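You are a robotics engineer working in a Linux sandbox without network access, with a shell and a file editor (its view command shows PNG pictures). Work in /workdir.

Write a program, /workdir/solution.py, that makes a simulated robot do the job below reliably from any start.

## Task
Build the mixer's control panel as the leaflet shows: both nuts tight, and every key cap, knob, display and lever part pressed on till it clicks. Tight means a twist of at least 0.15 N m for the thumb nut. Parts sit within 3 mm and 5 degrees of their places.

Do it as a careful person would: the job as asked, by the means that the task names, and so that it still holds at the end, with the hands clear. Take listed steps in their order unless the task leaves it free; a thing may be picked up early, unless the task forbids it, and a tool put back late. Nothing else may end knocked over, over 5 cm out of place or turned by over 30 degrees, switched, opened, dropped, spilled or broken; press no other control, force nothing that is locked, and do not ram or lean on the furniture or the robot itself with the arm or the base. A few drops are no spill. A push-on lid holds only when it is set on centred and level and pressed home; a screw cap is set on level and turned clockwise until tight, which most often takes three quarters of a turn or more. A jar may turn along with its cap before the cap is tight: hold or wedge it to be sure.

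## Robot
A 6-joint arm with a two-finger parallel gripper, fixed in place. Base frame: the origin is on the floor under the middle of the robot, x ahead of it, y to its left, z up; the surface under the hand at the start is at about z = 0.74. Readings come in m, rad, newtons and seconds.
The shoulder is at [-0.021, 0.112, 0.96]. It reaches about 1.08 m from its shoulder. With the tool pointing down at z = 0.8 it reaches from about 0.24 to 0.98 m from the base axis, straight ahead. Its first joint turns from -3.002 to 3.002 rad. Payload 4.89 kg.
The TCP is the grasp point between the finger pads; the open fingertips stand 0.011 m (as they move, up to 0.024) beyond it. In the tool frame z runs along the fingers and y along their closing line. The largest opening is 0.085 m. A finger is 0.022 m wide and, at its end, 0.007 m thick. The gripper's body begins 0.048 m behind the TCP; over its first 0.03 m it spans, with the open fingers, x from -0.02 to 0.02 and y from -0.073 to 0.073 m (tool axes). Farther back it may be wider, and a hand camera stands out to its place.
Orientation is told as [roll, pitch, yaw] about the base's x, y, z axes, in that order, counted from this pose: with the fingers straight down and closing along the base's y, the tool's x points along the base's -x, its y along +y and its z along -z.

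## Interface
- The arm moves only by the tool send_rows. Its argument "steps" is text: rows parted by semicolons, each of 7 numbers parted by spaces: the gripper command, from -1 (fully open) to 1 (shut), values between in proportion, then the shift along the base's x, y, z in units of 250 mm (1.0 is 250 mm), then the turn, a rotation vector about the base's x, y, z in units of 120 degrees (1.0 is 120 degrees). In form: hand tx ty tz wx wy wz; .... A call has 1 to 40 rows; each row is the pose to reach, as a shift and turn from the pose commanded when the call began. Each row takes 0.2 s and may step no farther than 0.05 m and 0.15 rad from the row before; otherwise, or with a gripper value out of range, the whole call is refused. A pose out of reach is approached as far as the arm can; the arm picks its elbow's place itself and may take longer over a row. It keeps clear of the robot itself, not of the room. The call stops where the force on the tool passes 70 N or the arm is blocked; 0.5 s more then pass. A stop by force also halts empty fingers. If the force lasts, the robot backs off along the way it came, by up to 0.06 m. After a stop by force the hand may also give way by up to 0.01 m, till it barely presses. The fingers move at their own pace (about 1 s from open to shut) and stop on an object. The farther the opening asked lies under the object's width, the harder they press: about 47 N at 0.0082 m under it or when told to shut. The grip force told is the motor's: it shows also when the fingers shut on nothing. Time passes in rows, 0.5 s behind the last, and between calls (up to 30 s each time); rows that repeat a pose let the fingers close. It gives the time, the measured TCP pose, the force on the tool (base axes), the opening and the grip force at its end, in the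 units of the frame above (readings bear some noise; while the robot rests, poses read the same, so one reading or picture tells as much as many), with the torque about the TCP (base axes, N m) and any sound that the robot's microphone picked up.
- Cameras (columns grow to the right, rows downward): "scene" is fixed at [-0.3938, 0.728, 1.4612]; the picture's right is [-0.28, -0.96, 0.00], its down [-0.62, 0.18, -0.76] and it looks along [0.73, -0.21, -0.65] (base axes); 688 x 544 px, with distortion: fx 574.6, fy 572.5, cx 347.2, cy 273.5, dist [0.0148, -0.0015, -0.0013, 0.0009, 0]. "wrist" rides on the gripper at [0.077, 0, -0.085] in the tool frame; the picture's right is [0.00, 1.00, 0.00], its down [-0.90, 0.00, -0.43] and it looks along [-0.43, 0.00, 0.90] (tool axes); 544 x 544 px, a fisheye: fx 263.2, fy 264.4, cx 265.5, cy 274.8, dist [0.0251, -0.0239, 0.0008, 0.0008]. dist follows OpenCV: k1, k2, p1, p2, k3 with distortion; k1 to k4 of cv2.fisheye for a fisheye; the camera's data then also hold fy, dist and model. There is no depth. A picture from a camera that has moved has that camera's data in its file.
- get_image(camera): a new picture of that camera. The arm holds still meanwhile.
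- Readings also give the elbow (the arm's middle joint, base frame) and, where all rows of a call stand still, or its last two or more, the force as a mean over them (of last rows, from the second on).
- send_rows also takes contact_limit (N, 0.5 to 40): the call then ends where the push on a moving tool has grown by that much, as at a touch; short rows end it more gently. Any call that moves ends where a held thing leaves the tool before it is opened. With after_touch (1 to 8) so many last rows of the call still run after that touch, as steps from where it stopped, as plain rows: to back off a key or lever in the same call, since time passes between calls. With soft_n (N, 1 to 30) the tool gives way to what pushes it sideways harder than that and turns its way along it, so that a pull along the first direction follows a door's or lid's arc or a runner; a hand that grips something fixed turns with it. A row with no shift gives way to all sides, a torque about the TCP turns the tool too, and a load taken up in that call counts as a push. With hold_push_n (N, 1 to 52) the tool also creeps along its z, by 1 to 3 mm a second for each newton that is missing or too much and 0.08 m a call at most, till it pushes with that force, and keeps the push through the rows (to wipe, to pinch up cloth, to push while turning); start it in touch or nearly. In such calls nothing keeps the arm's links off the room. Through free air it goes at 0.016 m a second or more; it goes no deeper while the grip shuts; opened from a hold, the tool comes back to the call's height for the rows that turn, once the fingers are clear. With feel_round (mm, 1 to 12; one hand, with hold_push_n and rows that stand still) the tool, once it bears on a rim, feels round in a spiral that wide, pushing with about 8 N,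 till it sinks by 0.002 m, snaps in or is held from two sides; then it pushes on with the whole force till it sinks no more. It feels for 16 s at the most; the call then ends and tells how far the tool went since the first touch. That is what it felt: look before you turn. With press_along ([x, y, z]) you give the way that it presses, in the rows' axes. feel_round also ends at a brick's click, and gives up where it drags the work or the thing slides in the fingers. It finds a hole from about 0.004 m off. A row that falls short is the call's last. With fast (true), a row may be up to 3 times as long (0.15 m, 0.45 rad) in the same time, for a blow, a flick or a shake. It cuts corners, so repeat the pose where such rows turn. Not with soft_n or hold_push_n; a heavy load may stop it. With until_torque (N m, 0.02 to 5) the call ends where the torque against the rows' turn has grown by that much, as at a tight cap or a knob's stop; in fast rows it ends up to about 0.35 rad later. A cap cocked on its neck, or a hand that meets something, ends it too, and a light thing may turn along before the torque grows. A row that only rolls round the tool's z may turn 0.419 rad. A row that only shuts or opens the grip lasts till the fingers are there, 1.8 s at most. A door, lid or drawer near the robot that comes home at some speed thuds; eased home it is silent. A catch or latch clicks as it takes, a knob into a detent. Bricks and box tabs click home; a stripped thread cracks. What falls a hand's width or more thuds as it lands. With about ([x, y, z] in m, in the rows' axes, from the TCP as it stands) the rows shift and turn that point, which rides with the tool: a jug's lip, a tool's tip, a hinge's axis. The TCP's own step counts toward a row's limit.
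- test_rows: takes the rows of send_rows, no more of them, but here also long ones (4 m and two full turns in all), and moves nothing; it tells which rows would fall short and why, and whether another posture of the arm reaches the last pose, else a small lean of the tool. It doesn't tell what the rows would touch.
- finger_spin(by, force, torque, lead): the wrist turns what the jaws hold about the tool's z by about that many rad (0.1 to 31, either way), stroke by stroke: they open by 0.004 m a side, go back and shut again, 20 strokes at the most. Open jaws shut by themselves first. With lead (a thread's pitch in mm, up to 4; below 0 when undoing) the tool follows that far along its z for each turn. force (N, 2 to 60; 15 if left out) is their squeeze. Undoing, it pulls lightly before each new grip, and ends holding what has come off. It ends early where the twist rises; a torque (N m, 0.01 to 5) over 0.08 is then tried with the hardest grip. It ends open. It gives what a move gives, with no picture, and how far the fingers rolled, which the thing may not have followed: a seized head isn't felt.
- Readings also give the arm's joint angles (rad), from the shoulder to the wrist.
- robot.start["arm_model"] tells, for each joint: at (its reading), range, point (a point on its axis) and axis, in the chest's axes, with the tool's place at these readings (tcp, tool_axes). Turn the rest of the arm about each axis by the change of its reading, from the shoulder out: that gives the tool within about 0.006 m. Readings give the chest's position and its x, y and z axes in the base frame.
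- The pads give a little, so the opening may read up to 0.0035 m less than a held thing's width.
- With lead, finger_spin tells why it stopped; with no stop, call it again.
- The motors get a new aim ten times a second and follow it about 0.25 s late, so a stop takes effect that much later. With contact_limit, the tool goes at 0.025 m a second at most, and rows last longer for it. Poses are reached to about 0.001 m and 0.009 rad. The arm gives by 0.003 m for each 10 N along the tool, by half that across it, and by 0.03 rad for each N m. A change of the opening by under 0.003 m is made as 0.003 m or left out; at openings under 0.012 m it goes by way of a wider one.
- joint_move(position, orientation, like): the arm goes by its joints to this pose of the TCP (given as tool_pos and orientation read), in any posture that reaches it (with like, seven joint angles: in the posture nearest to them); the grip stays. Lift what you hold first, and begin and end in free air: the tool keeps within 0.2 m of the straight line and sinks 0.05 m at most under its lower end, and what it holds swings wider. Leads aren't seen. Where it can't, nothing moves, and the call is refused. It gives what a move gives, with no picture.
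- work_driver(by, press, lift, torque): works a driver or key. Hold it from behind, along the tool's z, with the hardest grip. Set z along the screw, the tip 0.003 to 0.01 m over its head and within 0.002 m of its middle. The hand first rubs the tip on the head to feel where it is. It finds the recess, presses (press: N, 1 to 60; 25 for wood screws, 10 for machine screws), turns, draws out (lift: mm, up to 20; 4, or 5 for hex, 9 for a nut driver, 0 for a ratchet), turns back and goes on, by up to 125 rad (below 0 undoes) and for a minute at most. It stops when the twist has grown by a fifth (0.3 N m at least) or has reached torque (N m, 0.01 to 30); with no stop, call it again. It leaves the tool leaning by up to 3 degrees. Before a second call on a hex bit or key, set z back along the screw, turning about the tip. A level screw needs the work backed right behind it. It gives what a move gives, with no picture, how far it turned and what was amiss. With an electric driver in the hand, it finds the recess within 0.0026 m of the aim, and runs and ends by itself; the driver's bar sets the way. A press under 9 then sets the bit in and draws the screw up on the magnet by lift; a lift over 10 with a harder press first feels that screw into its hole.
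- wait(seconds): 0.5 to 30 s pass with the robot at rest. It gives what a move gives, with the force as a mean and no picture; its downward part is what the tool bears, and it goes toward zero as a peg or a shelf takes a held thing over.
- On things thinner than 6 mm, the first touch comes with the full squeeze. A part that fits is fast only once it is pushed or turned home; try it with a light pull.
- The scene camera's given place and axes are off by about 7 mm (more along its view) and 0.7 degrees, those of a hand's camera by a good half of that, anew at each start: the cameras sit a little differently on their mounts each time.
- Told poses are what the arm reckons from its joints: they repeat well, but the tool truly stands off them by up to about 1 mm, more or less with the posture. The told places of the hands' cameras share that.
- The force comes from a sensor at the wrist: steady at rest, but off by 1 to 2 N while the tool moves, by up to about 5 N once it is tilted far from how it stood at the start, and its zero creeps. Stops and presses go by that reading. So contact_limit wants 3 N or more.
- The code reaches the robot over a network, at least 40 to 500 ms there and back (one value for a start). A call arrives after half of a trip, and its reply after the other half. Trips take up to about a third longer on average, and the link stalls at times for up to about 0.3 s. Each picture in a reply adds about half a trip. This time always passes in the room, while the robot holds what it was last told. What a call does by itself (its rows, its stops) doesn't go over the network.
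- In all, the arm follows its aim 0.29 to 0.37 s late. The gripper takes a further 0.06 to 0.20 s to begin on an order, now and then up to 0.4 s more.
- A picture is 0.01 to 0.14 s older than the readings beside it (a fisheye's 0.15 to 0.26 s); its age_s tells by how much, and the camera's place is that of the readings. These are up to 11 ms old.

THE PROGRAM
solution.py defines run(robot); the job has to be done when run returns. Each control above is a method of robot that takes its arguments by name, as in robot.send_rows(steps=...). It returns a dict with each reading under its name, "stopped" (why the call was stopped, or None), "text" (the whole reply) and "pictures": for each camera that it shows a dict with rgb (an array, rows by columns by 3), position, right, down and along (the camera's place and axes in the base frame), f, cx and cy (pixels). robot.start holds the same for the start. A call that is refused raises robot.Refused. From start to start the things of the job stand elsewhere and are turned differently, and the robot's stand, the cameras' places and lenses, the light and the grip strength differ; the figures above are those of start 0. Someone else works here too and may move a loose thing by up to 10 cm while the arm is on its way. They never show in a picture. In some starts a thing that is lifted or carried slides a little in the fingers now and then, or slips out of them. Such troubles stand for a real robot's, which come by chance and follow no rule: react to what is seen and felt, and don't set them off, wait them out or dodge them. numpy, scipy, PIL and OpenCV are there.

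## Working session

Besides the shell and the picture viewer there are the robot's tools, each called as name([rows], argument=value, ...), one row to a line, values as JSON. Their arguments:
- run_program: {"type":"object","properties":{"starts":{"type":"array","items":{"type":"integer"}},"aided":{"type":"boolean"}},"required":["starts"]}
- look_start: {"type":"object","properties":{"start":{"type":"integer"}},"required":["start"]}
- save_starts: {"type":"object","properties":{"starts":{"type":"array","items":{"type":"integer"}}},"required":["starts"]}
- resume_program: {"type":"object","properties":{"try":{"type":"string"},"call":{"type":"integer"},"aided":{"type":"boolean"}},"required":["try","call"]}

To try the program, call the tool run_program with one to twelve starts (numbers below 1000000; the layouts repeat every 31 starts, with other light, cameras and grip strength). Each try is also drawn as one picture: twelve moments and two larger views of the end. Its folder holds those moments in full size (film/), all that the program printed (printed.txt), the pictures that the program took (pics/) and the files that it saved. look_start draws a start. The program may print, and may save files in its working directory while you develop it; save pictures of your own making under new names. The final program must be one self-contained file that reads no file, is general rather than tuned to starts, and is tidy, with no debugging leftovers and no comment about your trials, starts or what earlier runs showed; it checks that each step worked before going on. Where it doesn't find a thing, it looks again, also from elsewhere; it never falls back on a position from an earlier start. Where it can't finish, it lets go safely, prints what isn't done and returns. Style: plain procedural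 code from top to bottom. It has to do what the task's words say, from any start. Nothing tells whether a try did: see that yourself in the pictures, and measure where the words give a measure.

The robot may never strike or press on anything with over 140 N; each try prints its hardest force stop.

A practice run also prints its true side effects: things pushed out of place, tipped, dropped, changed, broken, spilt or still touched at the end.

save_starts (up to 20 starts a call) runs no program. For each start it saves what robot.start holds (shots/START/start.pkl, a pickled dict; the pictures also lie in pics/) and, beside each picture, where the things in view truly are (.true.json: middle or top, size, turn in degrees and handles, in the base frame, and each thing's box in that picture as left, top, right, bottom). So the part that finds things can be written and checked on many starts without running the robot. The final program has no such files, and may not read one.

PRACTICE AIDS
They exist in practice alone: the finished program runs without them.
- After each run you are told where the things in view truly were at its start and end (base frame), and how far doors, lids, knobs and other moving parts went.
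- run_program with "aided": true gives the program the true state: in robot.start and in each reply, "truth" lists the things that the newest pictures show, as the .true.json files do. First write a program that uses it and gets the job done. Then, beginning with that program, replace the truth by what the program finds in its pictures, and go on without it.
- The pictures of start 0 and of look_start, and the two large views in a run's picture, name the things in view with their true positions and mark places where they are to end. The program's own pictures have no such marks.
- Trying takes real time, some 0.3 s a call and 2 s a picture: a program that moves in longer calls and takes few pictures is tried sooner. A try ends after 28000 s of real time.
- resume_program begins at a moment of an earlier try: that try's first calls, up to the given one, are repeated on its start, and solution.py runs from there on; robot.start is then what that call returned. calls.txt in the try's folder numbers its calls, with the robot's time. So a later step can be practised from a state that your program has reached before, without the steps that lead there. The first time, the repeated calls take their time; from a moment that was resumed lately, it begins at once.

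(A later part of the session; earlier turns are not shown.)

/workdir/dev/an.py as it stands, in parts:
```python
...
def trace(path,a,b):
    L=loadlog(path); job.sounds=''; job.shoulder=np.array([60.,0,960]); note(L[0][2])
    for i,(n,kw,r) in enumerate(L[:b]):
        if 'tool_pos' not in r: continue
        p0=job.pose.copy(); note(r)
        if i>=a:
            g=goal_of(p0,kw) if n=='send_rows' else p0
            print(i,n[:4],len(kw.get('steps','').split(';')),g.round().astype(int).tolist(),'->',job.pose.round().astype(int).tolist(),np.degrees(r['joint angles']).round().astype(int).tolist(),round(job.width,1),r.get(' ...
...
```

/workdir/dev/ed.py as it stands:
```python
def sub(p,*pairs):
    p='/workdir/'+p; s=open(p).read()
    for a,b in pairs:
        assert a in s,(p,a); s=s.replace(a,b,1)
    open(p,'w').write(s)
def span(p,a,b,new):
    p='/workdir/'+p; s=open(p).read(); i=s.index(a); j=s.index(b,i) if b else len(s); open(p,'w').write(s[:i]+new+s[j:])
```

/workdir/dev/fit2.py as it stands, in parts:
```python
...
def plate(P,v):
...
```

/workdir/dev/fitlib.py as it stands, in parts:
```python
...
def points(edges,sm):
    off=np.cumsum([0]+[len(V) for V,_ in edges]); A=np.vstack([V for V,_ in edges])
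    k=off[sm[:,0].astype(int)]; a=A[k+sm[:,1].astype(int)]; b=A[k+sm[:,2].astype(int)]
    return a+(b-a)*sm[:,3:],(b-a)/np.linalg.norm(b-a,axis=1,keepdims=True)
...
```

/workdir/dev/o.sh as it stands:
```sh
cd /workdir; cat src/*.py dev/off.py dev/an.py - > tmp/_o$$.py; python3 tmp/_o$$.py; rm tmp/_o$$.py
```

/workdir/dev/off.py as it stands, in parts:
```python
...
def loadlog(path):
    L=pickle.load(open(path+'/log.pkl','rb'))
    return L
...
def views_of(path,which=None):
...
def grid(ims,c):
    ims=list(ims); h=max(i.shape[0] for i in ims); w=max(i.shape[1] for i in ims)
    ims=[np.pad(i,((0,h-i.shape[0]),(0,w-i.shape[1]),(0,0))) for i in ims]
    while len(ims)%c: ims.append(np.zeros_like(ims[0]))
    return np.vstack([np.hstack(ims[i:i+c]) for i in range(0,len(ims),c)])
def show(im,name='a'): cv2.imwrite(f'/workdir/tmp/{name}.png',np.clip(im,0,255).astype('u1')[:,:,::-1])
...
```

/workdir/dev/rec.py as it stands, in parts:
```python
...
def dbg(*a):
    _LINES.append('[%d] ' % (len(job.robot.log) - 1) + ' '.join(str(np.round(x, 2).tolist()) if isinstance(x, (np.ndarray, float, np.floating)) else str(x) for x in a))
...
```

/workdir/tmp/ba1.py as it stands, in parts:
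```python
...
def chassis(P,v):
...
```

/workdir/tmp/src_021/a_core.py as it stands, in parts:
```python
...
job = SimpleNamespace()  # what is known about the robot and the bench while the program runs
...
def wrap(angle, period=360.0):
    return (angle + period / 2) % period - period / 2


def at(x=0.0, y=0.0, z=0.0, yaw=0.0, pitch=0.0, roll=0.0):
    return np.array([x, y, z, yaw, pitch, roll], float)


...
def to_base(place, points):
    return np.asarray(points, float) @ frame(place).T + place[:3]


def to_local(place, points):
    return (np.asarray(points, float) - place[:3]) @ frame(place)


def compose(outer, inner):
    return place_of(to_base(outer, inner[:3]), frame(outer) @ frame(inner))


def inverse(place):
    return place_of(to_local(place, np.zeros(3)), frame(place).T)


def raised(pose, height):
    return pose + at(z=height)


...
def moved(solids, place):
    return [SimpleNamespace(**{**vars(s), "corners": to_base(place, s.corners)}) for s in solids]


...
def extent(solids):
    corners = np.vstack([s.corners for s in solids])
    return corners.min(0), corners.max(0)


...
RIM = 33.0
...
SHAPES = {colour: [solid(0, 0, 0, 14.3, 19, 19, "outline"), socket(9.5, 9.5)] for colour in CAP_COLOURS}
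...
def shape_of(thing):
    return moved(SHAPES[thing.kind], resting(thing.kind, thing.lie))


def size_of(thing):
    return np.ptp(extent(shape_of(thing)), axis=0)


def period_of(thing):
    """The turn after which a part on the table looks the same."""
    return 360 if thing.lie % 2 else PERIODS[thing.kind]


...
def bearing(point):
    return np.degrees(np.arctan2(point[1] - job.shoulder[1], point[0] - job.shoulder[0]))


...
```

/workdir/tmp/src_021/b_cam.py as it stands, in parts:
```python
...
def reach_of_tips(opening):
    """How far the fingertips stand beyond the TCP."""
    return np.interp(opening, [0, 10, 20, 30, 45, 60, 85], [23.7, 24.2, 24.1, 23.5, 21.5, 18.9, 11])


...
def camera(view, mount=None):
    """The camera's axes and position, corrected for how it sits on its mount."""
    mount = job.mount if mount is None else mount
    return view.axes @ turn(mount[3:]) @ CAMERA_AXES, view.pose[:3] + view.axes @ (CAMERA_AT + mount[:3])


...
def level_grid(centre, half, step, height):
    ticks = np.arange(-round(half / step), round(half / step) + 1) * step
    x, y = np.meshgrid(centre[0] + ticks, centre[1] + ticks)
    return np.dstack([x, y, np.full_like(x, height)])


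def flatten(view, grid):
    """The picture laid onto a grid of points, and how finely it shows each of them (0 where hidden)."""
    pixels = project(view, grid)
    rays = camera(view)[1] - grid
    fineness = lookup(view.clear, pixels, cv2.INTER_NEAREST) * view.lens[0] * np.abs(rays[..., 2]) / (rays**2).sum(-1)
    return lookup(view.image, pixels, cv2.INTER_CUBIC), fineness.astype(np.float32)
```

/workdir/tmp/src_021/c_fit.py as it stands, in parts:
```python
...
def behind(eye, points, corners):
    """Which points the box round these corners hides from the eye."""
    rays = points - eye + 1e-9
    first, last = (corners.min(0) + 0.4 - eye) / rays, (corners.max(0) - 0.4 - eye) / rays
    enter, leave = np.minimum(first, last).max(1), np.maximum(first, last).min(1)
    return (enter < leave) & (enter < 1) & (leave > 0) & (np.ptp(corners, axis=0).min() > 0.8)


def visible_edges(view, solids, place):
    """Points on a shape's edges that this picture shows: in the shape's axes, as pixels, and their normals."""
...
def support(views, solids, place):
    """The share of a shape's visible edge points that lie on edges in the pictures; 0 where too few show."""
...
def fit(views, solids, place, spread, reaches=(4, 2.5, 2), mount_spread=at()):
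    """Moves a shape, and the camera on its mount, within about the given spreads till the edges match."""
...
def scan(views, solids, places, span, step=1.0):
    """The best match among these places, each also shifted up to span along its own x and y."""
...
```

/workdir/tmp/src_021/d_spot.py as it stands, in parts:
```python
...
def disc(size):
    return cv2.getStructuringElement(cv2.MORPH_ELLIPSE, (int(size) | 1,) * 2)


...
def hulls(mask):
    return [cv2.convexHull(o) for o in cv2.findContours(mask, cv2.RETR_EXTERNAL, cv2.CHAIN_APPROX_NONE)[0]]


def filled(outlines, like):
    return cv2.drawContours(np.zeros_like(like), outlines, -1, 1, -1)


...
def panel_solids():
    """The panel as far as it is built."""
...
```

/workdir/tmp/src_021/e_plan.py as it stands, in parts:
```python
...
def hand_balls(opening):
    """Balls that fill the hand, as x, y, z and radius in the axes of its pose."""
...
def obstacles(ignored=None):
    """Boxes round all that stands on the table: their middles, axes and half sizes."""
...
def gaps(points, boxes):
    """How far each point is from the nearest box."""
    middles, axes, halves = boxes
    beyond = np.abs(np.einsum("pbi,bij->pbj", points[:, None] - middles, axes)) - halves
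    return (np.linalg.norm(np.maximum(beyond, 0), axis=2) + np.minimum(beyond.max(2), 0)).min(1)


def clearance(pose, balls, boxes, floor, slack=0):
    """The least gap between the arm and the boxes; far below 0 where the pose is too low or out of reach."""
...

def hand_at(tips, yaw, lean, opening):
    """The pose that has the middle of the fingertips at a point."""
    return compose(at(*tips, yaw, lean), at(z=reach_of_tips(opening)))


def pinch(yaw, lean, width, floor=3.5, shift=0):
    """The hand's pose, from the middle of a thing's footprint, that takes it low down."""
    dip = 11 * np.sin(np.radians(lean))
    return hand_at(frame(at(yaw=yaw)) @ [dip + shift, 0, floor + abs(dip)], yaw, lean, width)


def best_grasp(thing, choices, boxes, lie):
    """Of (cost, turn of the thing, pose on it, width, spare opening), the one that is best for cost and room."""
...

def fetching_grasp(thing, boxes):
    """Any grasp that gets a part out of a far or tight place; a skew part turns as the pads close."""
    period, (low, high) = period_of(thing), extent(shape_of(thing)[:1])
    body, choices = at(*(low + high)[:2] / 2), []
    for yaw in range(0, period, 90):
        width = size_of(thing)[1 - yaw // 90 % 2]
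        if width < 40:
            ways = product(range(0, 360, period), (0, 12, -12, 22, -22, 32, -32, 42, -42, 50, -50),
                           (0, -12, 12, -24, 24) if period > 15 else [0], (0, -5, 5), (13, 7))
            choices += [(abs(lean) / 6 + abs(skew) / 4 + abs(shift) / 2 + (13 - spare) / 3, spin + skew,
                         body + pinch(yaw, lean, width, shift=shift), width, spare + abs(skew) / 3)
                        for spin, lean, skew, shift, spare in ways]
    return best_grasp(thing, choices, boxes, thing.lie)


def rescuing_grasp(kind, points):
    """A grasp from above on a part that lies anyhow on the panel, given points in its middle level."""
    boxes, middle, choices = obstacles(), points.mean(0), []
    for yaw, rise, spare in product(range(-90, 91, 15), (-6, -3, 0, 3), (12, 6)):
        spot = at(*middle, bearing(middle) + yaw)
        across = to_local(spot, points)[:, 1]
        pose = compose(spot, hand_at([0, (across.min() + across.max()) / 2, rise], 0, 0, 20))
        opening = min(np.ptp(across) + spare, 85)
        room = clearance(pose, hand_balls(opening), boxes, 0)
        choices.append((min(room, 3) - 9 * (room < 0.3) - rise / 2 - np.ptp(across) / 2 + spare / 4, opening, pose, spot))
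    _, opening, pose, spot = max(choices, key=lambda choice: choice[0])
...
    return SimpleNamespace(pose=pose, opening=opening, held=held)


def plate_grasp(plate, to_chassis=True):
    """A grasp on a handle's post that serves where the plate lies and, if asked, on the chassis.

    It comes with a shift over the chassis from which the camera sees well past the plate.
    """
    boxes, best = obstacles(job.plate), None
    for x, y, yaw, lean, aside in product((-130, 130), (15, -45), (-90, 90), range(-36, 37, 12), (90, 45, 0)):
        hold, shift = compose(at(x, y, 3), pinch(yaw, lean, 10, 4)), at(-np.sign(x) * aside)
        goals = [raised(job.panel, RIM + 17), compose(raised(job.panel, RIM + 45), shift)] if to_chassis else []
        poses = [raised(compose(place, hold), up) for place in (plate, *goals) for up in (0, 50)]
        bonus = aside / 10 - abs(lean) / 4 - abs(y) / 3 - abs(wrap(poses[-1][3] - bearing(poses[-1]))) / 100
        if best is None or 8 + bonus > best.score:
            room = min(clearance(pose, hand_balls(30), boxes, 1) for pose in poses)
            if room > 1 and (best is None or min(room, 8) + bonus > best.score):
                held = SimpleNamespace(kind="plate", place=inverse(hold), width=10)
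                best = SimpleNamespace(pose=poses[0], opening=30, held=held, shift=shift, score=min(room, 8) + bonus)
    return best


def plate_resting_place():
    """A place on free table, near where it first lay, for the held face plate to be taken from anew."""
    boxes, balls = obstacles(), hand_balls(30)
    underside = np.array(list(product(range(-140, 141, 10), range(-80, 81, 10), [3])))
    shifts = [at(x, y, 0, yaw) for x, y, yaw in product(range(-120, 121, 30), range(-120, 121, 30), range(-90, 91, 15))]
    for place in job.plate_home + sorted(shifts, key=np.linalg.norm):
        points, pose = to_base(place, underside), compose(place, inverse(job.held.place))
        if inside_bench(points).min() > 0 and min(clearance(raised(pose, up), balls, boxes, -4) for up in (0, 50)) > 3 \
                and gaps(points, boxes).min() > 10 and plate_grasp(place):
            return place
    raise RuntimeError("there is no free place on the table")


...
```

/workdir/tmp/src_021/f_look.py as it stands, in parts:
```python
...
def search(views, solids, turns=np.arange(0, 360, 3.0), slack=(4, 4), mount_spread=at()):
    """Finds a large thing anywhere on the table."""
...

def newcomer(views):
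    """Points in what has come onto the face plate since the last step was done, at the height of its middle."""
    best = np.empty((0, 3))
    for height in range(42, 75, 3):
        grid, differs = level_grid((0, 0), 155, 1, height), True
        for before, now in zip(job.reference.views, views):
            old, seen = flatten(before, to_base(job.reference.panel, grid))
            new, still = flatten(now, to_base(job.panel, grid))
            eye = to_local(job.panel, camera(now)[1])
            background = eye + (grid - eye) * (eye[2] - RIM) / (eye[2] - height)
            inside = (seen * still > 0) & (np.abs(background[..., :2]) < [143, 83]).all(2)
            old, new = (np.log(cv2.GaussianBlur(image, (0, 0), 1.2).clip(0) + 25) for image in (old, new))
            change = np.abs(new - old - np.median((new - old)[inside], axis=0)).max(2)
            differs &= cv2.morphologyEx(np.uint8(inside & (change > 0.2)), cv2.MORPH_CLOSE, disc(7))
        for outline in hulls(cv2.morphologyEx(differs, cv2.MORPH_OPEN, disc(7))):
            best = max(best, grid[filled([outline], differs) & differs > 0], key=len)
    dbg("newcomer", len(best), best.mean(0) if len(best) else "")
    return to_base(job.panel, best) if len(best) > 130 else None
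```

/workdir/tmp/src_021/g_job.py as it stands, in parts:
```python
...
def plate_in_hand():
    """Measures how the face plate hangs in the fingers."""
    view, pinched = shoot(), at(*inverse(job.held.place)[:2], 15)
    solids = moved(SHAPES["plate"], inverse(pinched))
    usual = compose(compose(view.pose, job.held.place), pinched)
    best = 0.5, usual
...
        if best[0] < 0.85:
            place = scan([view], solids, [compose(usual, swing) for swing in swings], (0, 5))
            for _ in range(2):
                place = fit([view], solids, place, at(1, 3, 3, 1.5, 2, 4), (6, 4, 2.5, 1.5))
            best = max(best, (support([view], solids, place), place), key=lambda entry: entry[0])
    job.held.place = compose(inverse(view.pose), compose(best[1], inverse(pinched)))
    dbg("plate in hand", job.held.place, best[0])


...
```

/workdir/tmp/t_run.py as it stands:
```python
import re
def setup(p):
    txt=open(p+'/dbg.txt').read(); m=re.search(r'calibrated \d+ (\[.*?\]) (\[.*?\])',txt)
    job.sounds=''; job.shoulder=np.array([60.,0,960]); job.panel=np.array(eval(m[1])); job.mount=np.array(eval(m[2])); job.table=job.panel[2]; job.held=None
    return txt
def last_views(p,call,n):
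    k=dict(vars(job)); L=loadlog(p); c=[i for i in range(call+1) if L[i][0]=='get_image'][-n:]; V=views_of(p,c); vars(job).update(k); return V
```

View /workdir/tmp/a.png

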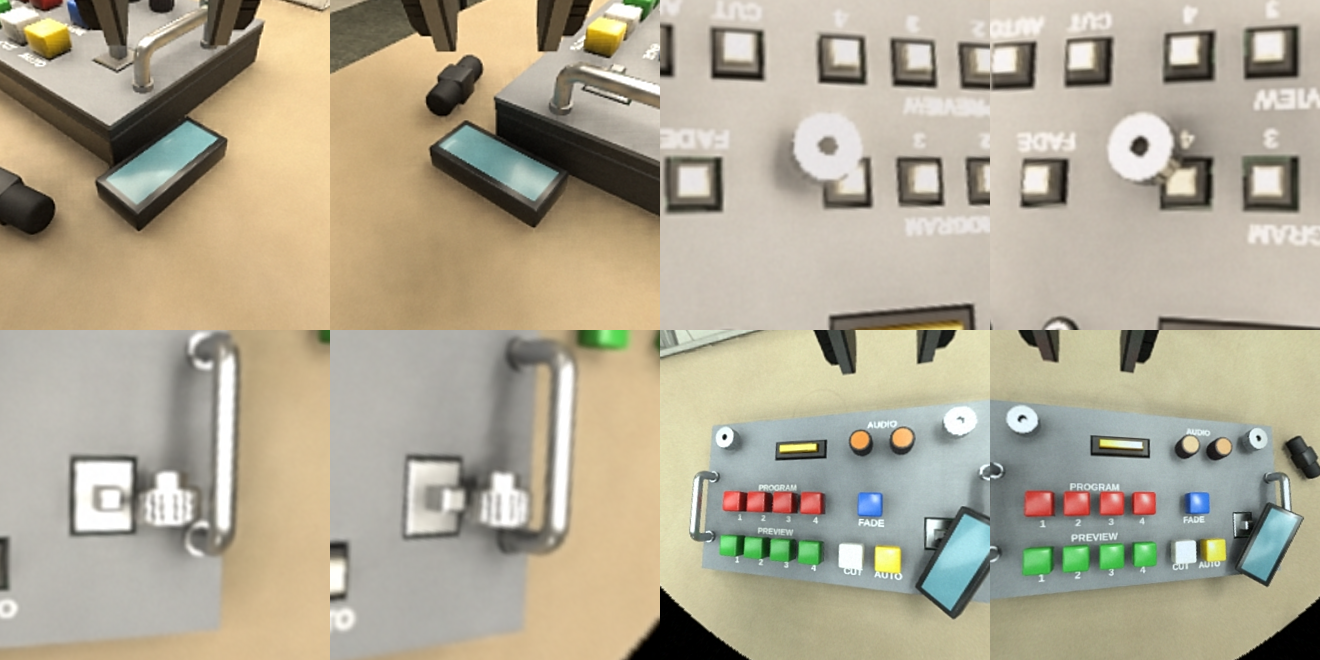

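```bash
cd /workdir; (cat <<'E'
import re
job.shoulder=np.array([60.,0,960])
for p in sorted(glob.glob('runs/01[3-9]*')+glob.glob('runs/02*')):
    try: txt=open(p+'/dbg.txt').read()
    except: continue
    calls=[int(m[1]) for m in re.finditer(r'\[(\d+)\] TROUBLE .*left the tool',txt)]
    if not calls: continue
    L=loadlog(p)
    tooks=[(int(m[1]),m[2]) for m in re.finditer(r'\[(\d+)\] took (\w+)',txt)]
    for c in calls:
        t,k=[x for x in tooks if x[0]<c][-1]; a,b=L[t][2],L[c][2]; d=1000*(np.array(b['tool_pos'])-a['tool_pos'])
        print(p[5:],k,'pick#',len([x for x in tooks if x[0]<c]),'calls',c-t,'dt %.1f'%(b['time']-a['time']),'across %d up %d'%(np.hypot(*d[:2]),d[2]),'T %d'%b['time'],re.search(r'row \d+',b['stopped'])[0],'of',len(L[c][1]['steps'].split(';')))
E
) | dev/o.sh
```

```text
016_start2 red pick# 6 calls 2 dt 3.8 across 97 up 72 T 600 row 9 of 21
017_start5 stem pick# 19 calls 2 dt 4.8 across 46 up 55 T 930 row 14 of 19
017_start5 stem pick# 20 calls 2 dt 4.7 across 21 up 51 T 955 row 16 of 16
017_start6 green pick# 11 calls 2 dt 3.3 across 259 up 80 T 706 row 8 of 19
017_start7 plate pick# 1 calls 3 dt 4.4 across 50 up 140 T 99 row 4 of 14
017_start7 grip pick# 22 calls 1 dt 1.7 across 0 up 50 T 1157 row 3 of 3
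017_start8 stem pick# 19 calls 2 dt 3.5 across 53 up 50 T 980 row 9 of 15
019_start12 green pick# 21 calls 2 dt 3.0 across 76 up 53 T 1311 row 6 of 12
019_start12 stem pick# 45 calls 1 dt 1.3 across 0 up 34 T 2165 row 3 of 3
021_start19 nut pick# 2 calls 2 dt 3.8 across 71 up 83 T 142 row 7 of 23
021_start20 display pick# 31 calls 2 dt 3.6 across 34 up 34 T 2023 row 6 of 15
021_start24 green pick# 27 calls 2 dt 3.5 across 78 up 48 T 2013 row 6 of 16
021_start24 stem pick# 37 calls 2 dt 3.6 across 99 up 58 T 2456 row 7 of 20
021_start26 stem pick# 36 calls 1 dt 1.5 across 0 up 34 T 2236 row 3 of 3
```

```bash
cd /workdir; f(){ awk -F'[][]' -v a=$2 -v b=$3 '$2>=a && $2<=b' runs/021_start$1/dbg.txt | grep -vE "newcomer 0|search|survey" | sed -E 's/([0-9]\.[0-9])[0-9]+([],])/\1\2/g' | cut -c1-125; echo; }; f 26 22 44; f 26 57 125; f 26 600 622; (cat tmp/t_run.py; cat <<'E'
p='runs/021_start26'; setup(p)
show(grid([v.image for v in views_of(p,[30,59,61])],3))
trace(p,602,608)
E
) | dev/o.sh
```

```text
[22] calibrated 11 [618.9, 560.7, 739.2, -150.9, -0.0, 0.0] [-1.3, -4.6, 1.1, 0.6, -0.2, 0.3] 0.94
[24] follow [0.9, 0.2, -0.1] 0.98
[28] follow [-0.1, 0.2, 0.0] 0.9
[30] follow [3.5, -3.2, -0.1] 0.23
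[30] follow [9.3, 23.3, -2.3] 0.27
[44] TROUBLE the chassis or the face plate has been moved

[57] took plate [-0.0, -0.0, 0.9, 0.0, -0.1, 0.1] 8.9
[59] plate in hand [-22.7, 130.0, -27.6, -90.0, -0.0, -24.0] 0.5
[61] follow [0.2, 0.3, -0.0] 0.64
[61] follow [0.2, 0.3, -0.0] 0.64
[75] TROUBLE the chassis or the face plate has been moved
[79] plate in hand [-22.7, 130.0, -27.6, -90.0, 0.0, -24.0] 0.5
[85] follow [-0.6, -0.4, -0.0] 1.0
[89] follow [-0.3, 0.4, -0.0] 0.9
[91] follow [0.0, -0.1, -0.0] 0.97
[95] took plate [0.2, -0.2, 0.0, -0.1, 0.0, -0.1] 8.9
[97] plate in hand [-15.9, 129.7, -32.5, -89.5, 0.6, -0.1] 0.95
[99] follow [0.4, -0.3, 0.0] 0.8
[101] plate in hand [-17.6, 129.3, -34.0, -88.7, 1.3, -0.1] 0.93
[103] lowered [0.3, -0.6, 0.7, -0.0, -0.1, 0.1] [0.3, 0.1, -2.5] [-0.1, 0.3, 0.0]
[104] plate in hand [-17.9, 129.3, -34.3, -88.6, 1.3, -0.0] 0.96
[104] plate on chassis [-0.0, 0.5, 33.7, 0.0, -0.1, 0.0]
[108] plate lies [0.1, 0.7, 33.7, -0.0, -0.0, -0.0] 0.96
[112] follow [0.4, -0.2, -0.0] 0.91
[114] examine nut 1 [839.0, 262.2, 739.2, -180.0, -0.0, 0.0] nut0 0.90 0.90 |
[118] took nut [-0.0, -0.1, -0.0, 0.0, 0.0, 0.0] 20.0
[121] follow [-0.2, -0.2, 0.1] 0.92
[123] follow [-0.0, 0.0, 0.0] 0.9
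[123] in hand [np.float64(1.7), np.float64(1.7)] 0.67 0.69 20.0
[124] touch [0.6, 0.0, 12.1, -0.0, -0.1, -0.2] [0.5, -0.9, 0.7] []
[125] felt [-1.1, -0.5, 6.0, -0.1, 0.1, -0.0] [0.9, -1.0, 1.0] [] stopped in row 5: it sank and bears again, or is held from 

[603] took green [0.5, -0.6, 0.4, -0.1, -0.2, 0.4] 20.0
[604] TROUBLE there is no clear way for the arm
[609] put down green 0 [773.0, 480.9, 739.2, 34.0, 0.0, 0.0] [-0.0, 0.1, 0.1, -0.3, -0.4, -0.1]
[615] follow [-0.2, -0.1, -0.0] 0.91

602 send 6 [773, 481, 767, 35, 0, 0] -> [774, 480, 767, 35, 0, 0] [25, 64, 0, 46, 110, 90, -10] 31.8  
603 send 3 [774, 480, 767, 35, 0, 0] -> [774, 480, 767, 35, 0, 0] [25, 64, 0, 46, 110, 90, -10] 20.0  
604 send 3 [774, 480, 801, 35, 0, 0] -> [773, 480, 801, 35, 0, 0] [25, 62, 0, 45, 107, 90, -10] 20.0  
605 send 3 [773, 480, 831, 35, 0, 0] -> [773, 480, 831, 35, 0, 0] [25, 61, 0, 43, 104, 90, -10] 20.0  
606 send 6 [773, 481, 803, 34, 0, 0] -> [773, 481, 803, 34, 0, 0] [25, 62, 0, 45, 107, 90, -9] 20.0  
```

View /workdir/tmp/a.png

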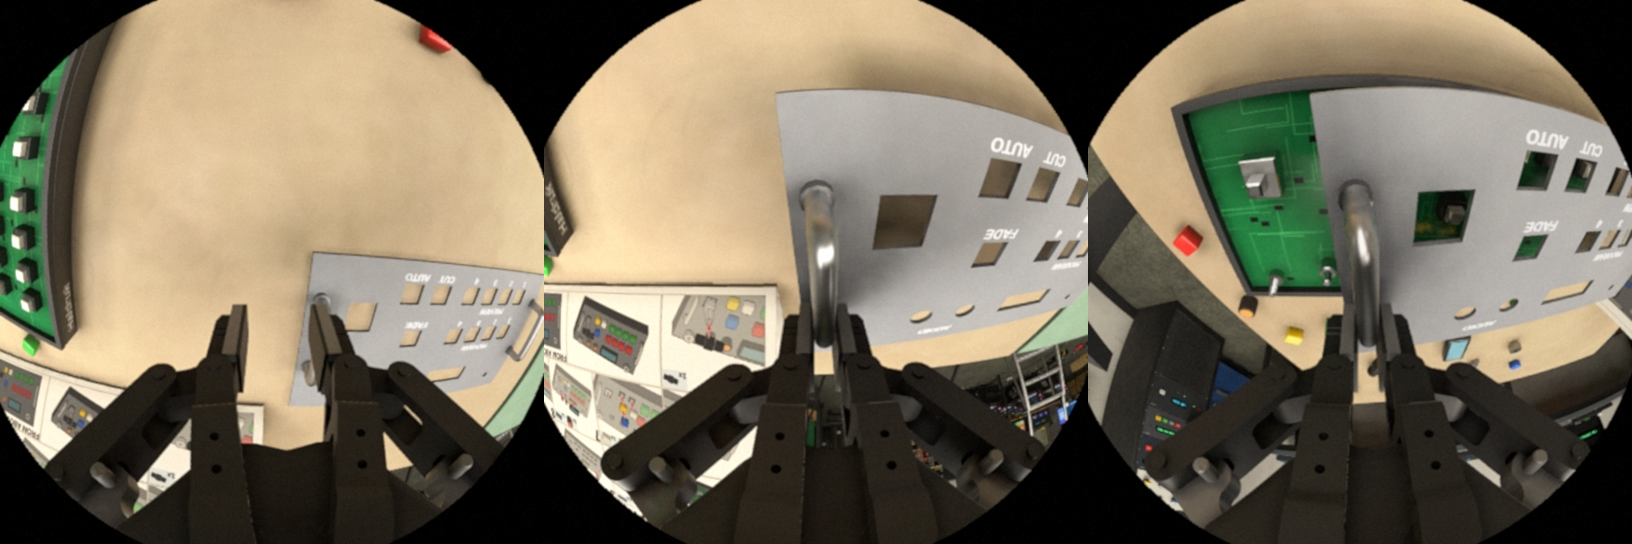

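```bash
cd /workdir; (cat tmp/t_run.py; cat <<'E'
p='runs/021_start26'; setup(p)
v=last_views(p,59,1)[0]; job.pose=v.pose
held=np.array([-22.7, 130.0, -27.6, -90.0, -0.0, -24.0])
pinched = at(*inverse(held)[:2], 15); solids = moved(SHAPES["plate"], inverse(pinched)); usual = compose(compose(v.pose, held), pinched)
ims=[]
def draw(place):
    im=v.image.copy()
    for q in visible_edges(v,solids,place)[1]: cv2.circle(im,tuple(q.astype(int)),1,(255,0,255),-1)
    ims.append(im); print(compose(inverse(usual),place).round(1),support([v],solids,place))
draw(usual)
for swings in ([at()],[at(yaw=a, pitch=b, roll=c) for a, b, c in product((-2, 0, 2), (-2, 0, 2), range(-27, 28, 3))]):
    place = scan([v], solids, [compose(usual, s) for s in swings], (0, 5))
    for _ in range(2): place = fit([v], solids, place, at(1, 3, 3, 1.5, 2, 4), (6, 4, 2.5, 1.5))
    draw(place)
show(grid([i[:400,150:] for i in ims],3))
E
) | dev/o.sh
```

```text
[ 0. -0.  0.  0. -0. -0.] 0.2358974358974359
[ 1.2 -4.9  5.6 -0.9  2.6 -1.9] 0.40625
[-1.   4.6 -4.  -1.3  0.9 16.3] 0.3686440677966102
```

View /workdir/tmp/a.png

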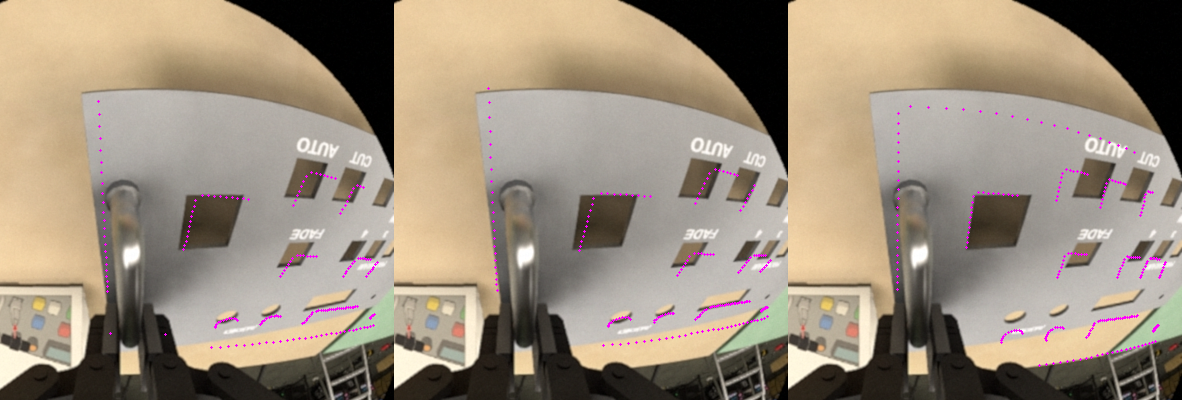

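```bash
cd /workdir; (cat tmp/t_run.py; cat <<'E'
p='runs/021_start26'; setup(p)
for c in (59,79):
  v=last_views(p,c,1)[0]; job.pose=v.pose
  held=np.array([-22.7, 130.0, -27.6, -90.0, -0.0, -24.0])
  pinched = at(*inverse(held)[:2], 15); solids = moved(SHAPES["plate"], inverse(pinched)); usual = compose(compose(v.pose, held), pinched)
  for Y,P,R in ((range(-6,7,2),(-2,0,2),range(-27,28,3)),(range(-8,9,2),range(-4,5,2),range(-6,7,3))):
    t=time.time(); place = scan([v], solids, [compose(usual, at(yaw=a, pitch=b, roll=c)) for a, b, c in product(Y,P,R)], (0, 5))
    for _ in range(2): place = fit([v], solids, place, at(1, 3, 3, 1.5, 2, 4), (6, 4, 2.5, 1.5))
    print(compose(inverse(usual),place).round(1),support([v],solids,place),time.time()-t)
E
) | dev/o.sh
```

```text
[ 0.5 -0.6  0.6  2.2  4.  -0. ] 0.9170731707317074 2.1101183891296387
[ 0.5 -0.6  0.6  2.2  4.  -0. ] 0.9219512195121952 1.2196433544158936
[ 0.7 -3.8  2.8  5.4  1.9  0.2] 0.3701657458563536 2.1146860122680664
[-0.6  0.5  2.2  8.9  5.2  4.4] 0.5300546448087432 1.4403505325317383
```

```bash
cd /workdir; python3 - <<'E'
exec(open('/workdir/dev/ed.py').read())
span('src/e_plan.py','def plate_grasp(plate','def plate_resting_place','''def plate_grasp(plate, to_chassis=True):
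    """A grasp on a handle's post that serves where the plate lies and, if asked, on the chassis.

    It comes with a shift over the chassis from which the camera sees well past the plate.
    """
    boxes, best = obstacles(job.plate), None
    for x, aside in product((-130, 130), (90, 45)):
        shift = at(-np.sign(x) * aside)
        goals = [raised(job.panel, RIM + 17), compose(raised(job.panel, RIM + 45), shift)] if to_chassis else []
        if goals and gaps(to_base(goals[1], UNDERSIDE), boxes).min() < 15:
            continue
        for y, yaw, lean in product((15, -45), (-90, 90), range(-36, 37, 12)):
            hold = compose(at(x, y, 3), pinch(yaw, lean, 10, 4))
            poses = [raised(compose(place, hold), up) for place in (plate, *goals) for up in (0, 50)]
            room = min(clearance(pose, hand_balls(30), boxes, 1) for pose in poses)
            score = min(room, 8) + aside / 20 - abs(lean) / 4 - abs(y) / 3 - abs(wrap(poses[-1][3] - bearing(poses[-1]))) / 100
            if room > 1 and (best is None or score > best.score):
                held = SimpleNamespace(kind="plate", place=inverse(hold), width=10)
                best = SimpleNamespace(pose=poses[0], opening=30, held=held, shift=shift, score=score)
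    return best


''')
sub('src/e_plan.py',('''    underside = np.array(list(product(range(-140, 141, 10), range(-80, 81, 10), [3])))
''',''),('to_base(place, underside)','to_base(place, UNDERSIDE)'),
('''def hand_at(tips, yaw''','''UNDERSIDE = np.array(list(product(range(-140, 141, 10), range(-80, 81, 10), [3])))  # points all over the face plate


def hand_at(tips, yaw'''))
span('src/e_plan.py','def fetching_grasp','def plate_grasp','''def fetching_grasp(thing, boxes):
    """Any grasp that gets a part out of a far or tight place; a long one may also be taken by its ends."""
    period, choices = period_of(thing), []
    for yaw in range(0, max(period, 90), 90):
        width = size_of(thing)[1 - yaw // 90 % 2]
        body = at(*np.mean(extent(shape_of(thing)[:1]), 0)[:2] * (width < 40))
        ways = product(range(0, 360, period), (0, 12, -12, 22, -22, 32, -32, 42, -42, 50, -50),
                       (0, -12, 12, -24, 24) if period > 15 and width < 40 else [0], (0, -5, 5), (13, 7))
        choices += [(abs(lean) / 6 + abs(skew) / 4 + abs(shift) / 2 + (13 - spare) / 3 + 5 * (width > 40), spin + skew,
                     body + pinch(yaw, lean, width, shift=shift), width, spare + abs(skew) / 3)
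                    for spin, lean, skew, shift, spare in ways]
    return best_grasp(thing, choices, boxes, thing.lie)


def rescuing_grasp(kind, points):
    """A grasp from above on a part that lies anyhow on the panel, given points in its middle level."""
    boxes, middle, choices = obstacles(), points.mean(0), []
    for yaw, rise, shift, spare in product(range(-90, 90, 15), (-6, -3, 0, 3), (0, -5, 5), (14, 7)):
        spot = at(*middle, bearing(middle) + yaw + 5 * job.troubles)
        across = to_local(spot, points)[:, 1]
        pose = compose(spot, hand_at([shift, (across.min() + across.max()) / 2, rise], 0, 0, 20))
        width = max(np.ptp(across), 20)
        opening = min(width + spare, 85)
        pinched = [(x, y, 3 - reach_of_tips(20), 3) for x in (-8, 8) for y in np.linspace(-width / 2, width / 2, 7)]
        room = clearance(pose, np.vstack([hand_balls(opening), pinched]), boxes, 0)
        score = min(room, 3) - 9 * (room < 0.3) - rise / 2 - np.ptp(across) / 2 - abs(shift) / 4 + spare / 4
        choices.append((score, opening, pose, spot))
    _, opening, pose, spot = max(choices, key=lambda choice: choice[0])
    held = SimpleNamespace(kind=kind, lie=0, place=compose(inverse(pose), raised(spot, -10)), width=20)
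    return SimpleNamespace(pose=pose, opening=opening, held=held)


''')
span('src/f_look.py','def newcomer(views):',None,'''def changes(before, now, grid):
    """Where two pictures of the panel differ on a grid in its axes, and where they show the face plate behind."""
    old, seen = flatten(before, to_base(job.reference.panel, grid))
    new, still = flatten(now, to_base(job.panel, grid))
    eye = to_local(job.panel, camera(now)[1])
    background = eye + (grid - eye) * (eye[2] - RIM) / (eye[2] - grid[0, 0, 2])
    on_plate = (seen * still > 0) & (np.abs(background[..., :2]) < [143, 83]).all(2)
    old, new = (np.log(cv2.GaussianBlur(image, (0, 0), 1.2).clip(0) + 25) for image in (old, new))
    change = np.abs(new - old - np.median((new - old)[on_plate], axis=0)).max(2) * (seen * still > 0)
    return cv2.morphologyEx(np.uint8(change > 0.16), cv2.MORPH_CLOSE, disc(9)), on_plate


def newcomer(views):
    """Points in what has come onto the face plate since the last step was done, at the height of its middle."""
    best = 0, None
    for height in range(42, 79, 3):
        grid = level_grid((0, 0), 175, 1, height)
        (left, on_plate), (right, also) = (changes(*pair, grid) for pair in zip(job.reference.views, views))
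        both = cv2.morphologyEx(left & right, cv2.MORPH_OPEN, disc(7))
        for outline in hulls(both):
            inside = filled([outline], both) & both
            size = np.sum(inside & on_plate & also)
            agreement = inside.sum() / np.sum((left | right) & cv2.dilate(inside, disc(21)))
            if size > 130 and agreement * size**0.2 > best[0]:
                best = agreement * size**0.2, to_base(job.panel, grid[inside > 0])
    dbg("newcomer", best[0], best[1] is not None and to_local(job.panel, best[1]).mean(0), best[1] is not None and len(best[1]))
    return best[1]
''')
sub('src/g_job.py',('''    for swings in ([at()], [at(yaw=a, pitch=b, roll=c) for a, b, c in product((-2, 0, 2), (-2, 0, 2), range(-27, 28, 3))]):
''','''    slid = [at(0, 0, 0, *angles) for angles in product(range(-8, 9, 2), range(-6, 7, 2), range(-27, 28, 3))]
    for swings in ([at()], slid):
'''))
E
cat > tmp/t_new.py <<'E'
dbg=lambda *a:None
ims=[]
for r,s,calls in ((19,12,[112,366,804]),(19,13,[96,256,678]),(19,14,[111,355,789]),(19,16,[452,573,923]),(19,18,[588,983]),(21,25,[127]),(21,27,[94]),(21,30,[667])):
    p='runs/0%d_start%d'%(r,s); txt=setup(p); job.plate_on=True; job.fitted=[]; L=loadlog(p); loadlog0=loadlog
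    G=globals(); G['loadlog']=lambda p:L
    marks=[int(m[1]) for m in re.finditer(r'\[(\d+)\] SEATED \w+ [T\[]',txt)]
    def state(c):
        V=last_views(p,c,2); V.sort(key=lambda v:to_local(job.panel,camera(v)[1])[0])
        S=panel_solids(); pl=scan(V,S,[job.panel+at(yaw=y) for y in (-2,0,2)],(8,8),2); return V,fit(V,S,pl,at(4,4,0,2))
    for c in calls:
        ref=[m for m in marks if m<c]
        if not ref: continue
        V,pl=state(ref[-1]); job.reference=SimpleNamespace(views=V,panel=pl); V,job.panel=state(c)
        r=newcomer(V); print(s,c,None if r is None else (len(r),to_local(job.panel,r).mean(0).round()),end='; ')
        if r is not None:
            for v in V:
                g=level_grid(r.mean(0),50,.5,r[0,2]); im=flatten(v,g)[0].clip(0,255).astype('u1'); m=np.zeros(im.shape[:2],'u1')
                for q in ((r[:,:2]-g[0,0,:2])*2).astype(int): cv2.circle(m,tuple(q),2,1,-1)
                cv2.drawContours(im,cv2.findContours(m,0,1)[0],-1,(255,0,255),1); ims.append(im)
    G['loadlog']=loadlog0
show(grid(ims,8))
E
cat tmp/t_run.py tmp/t_new.py | dev/o.sh
```

```text
12 112 (478, array([23., 13., 42.])); 12 366 (736, array([-48., -35.,  42.])); 12 804 None; 13 96 (525, array([108.,  12.,  42.])); 13 256 (720, array([-80.,  54.,  42.])); 13 678 None; 14 111 None; 14 355 (678, array([-79., -31.,  48.])); 14 789 None; 16 452 (739, array([-68.,  23.,  42.])); 16 573 (715, array([-32., -32.,  42.])); 16 923 None; 18 588 (727, array([-84.,  26.,  42.])); 18 983 None; 25 127 (305, array([  1., -15.,  42.])); 27 94 (484, array([116., -31.,  42.])); 30 667 (3079, array([103., -44.,  63.])); 
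```

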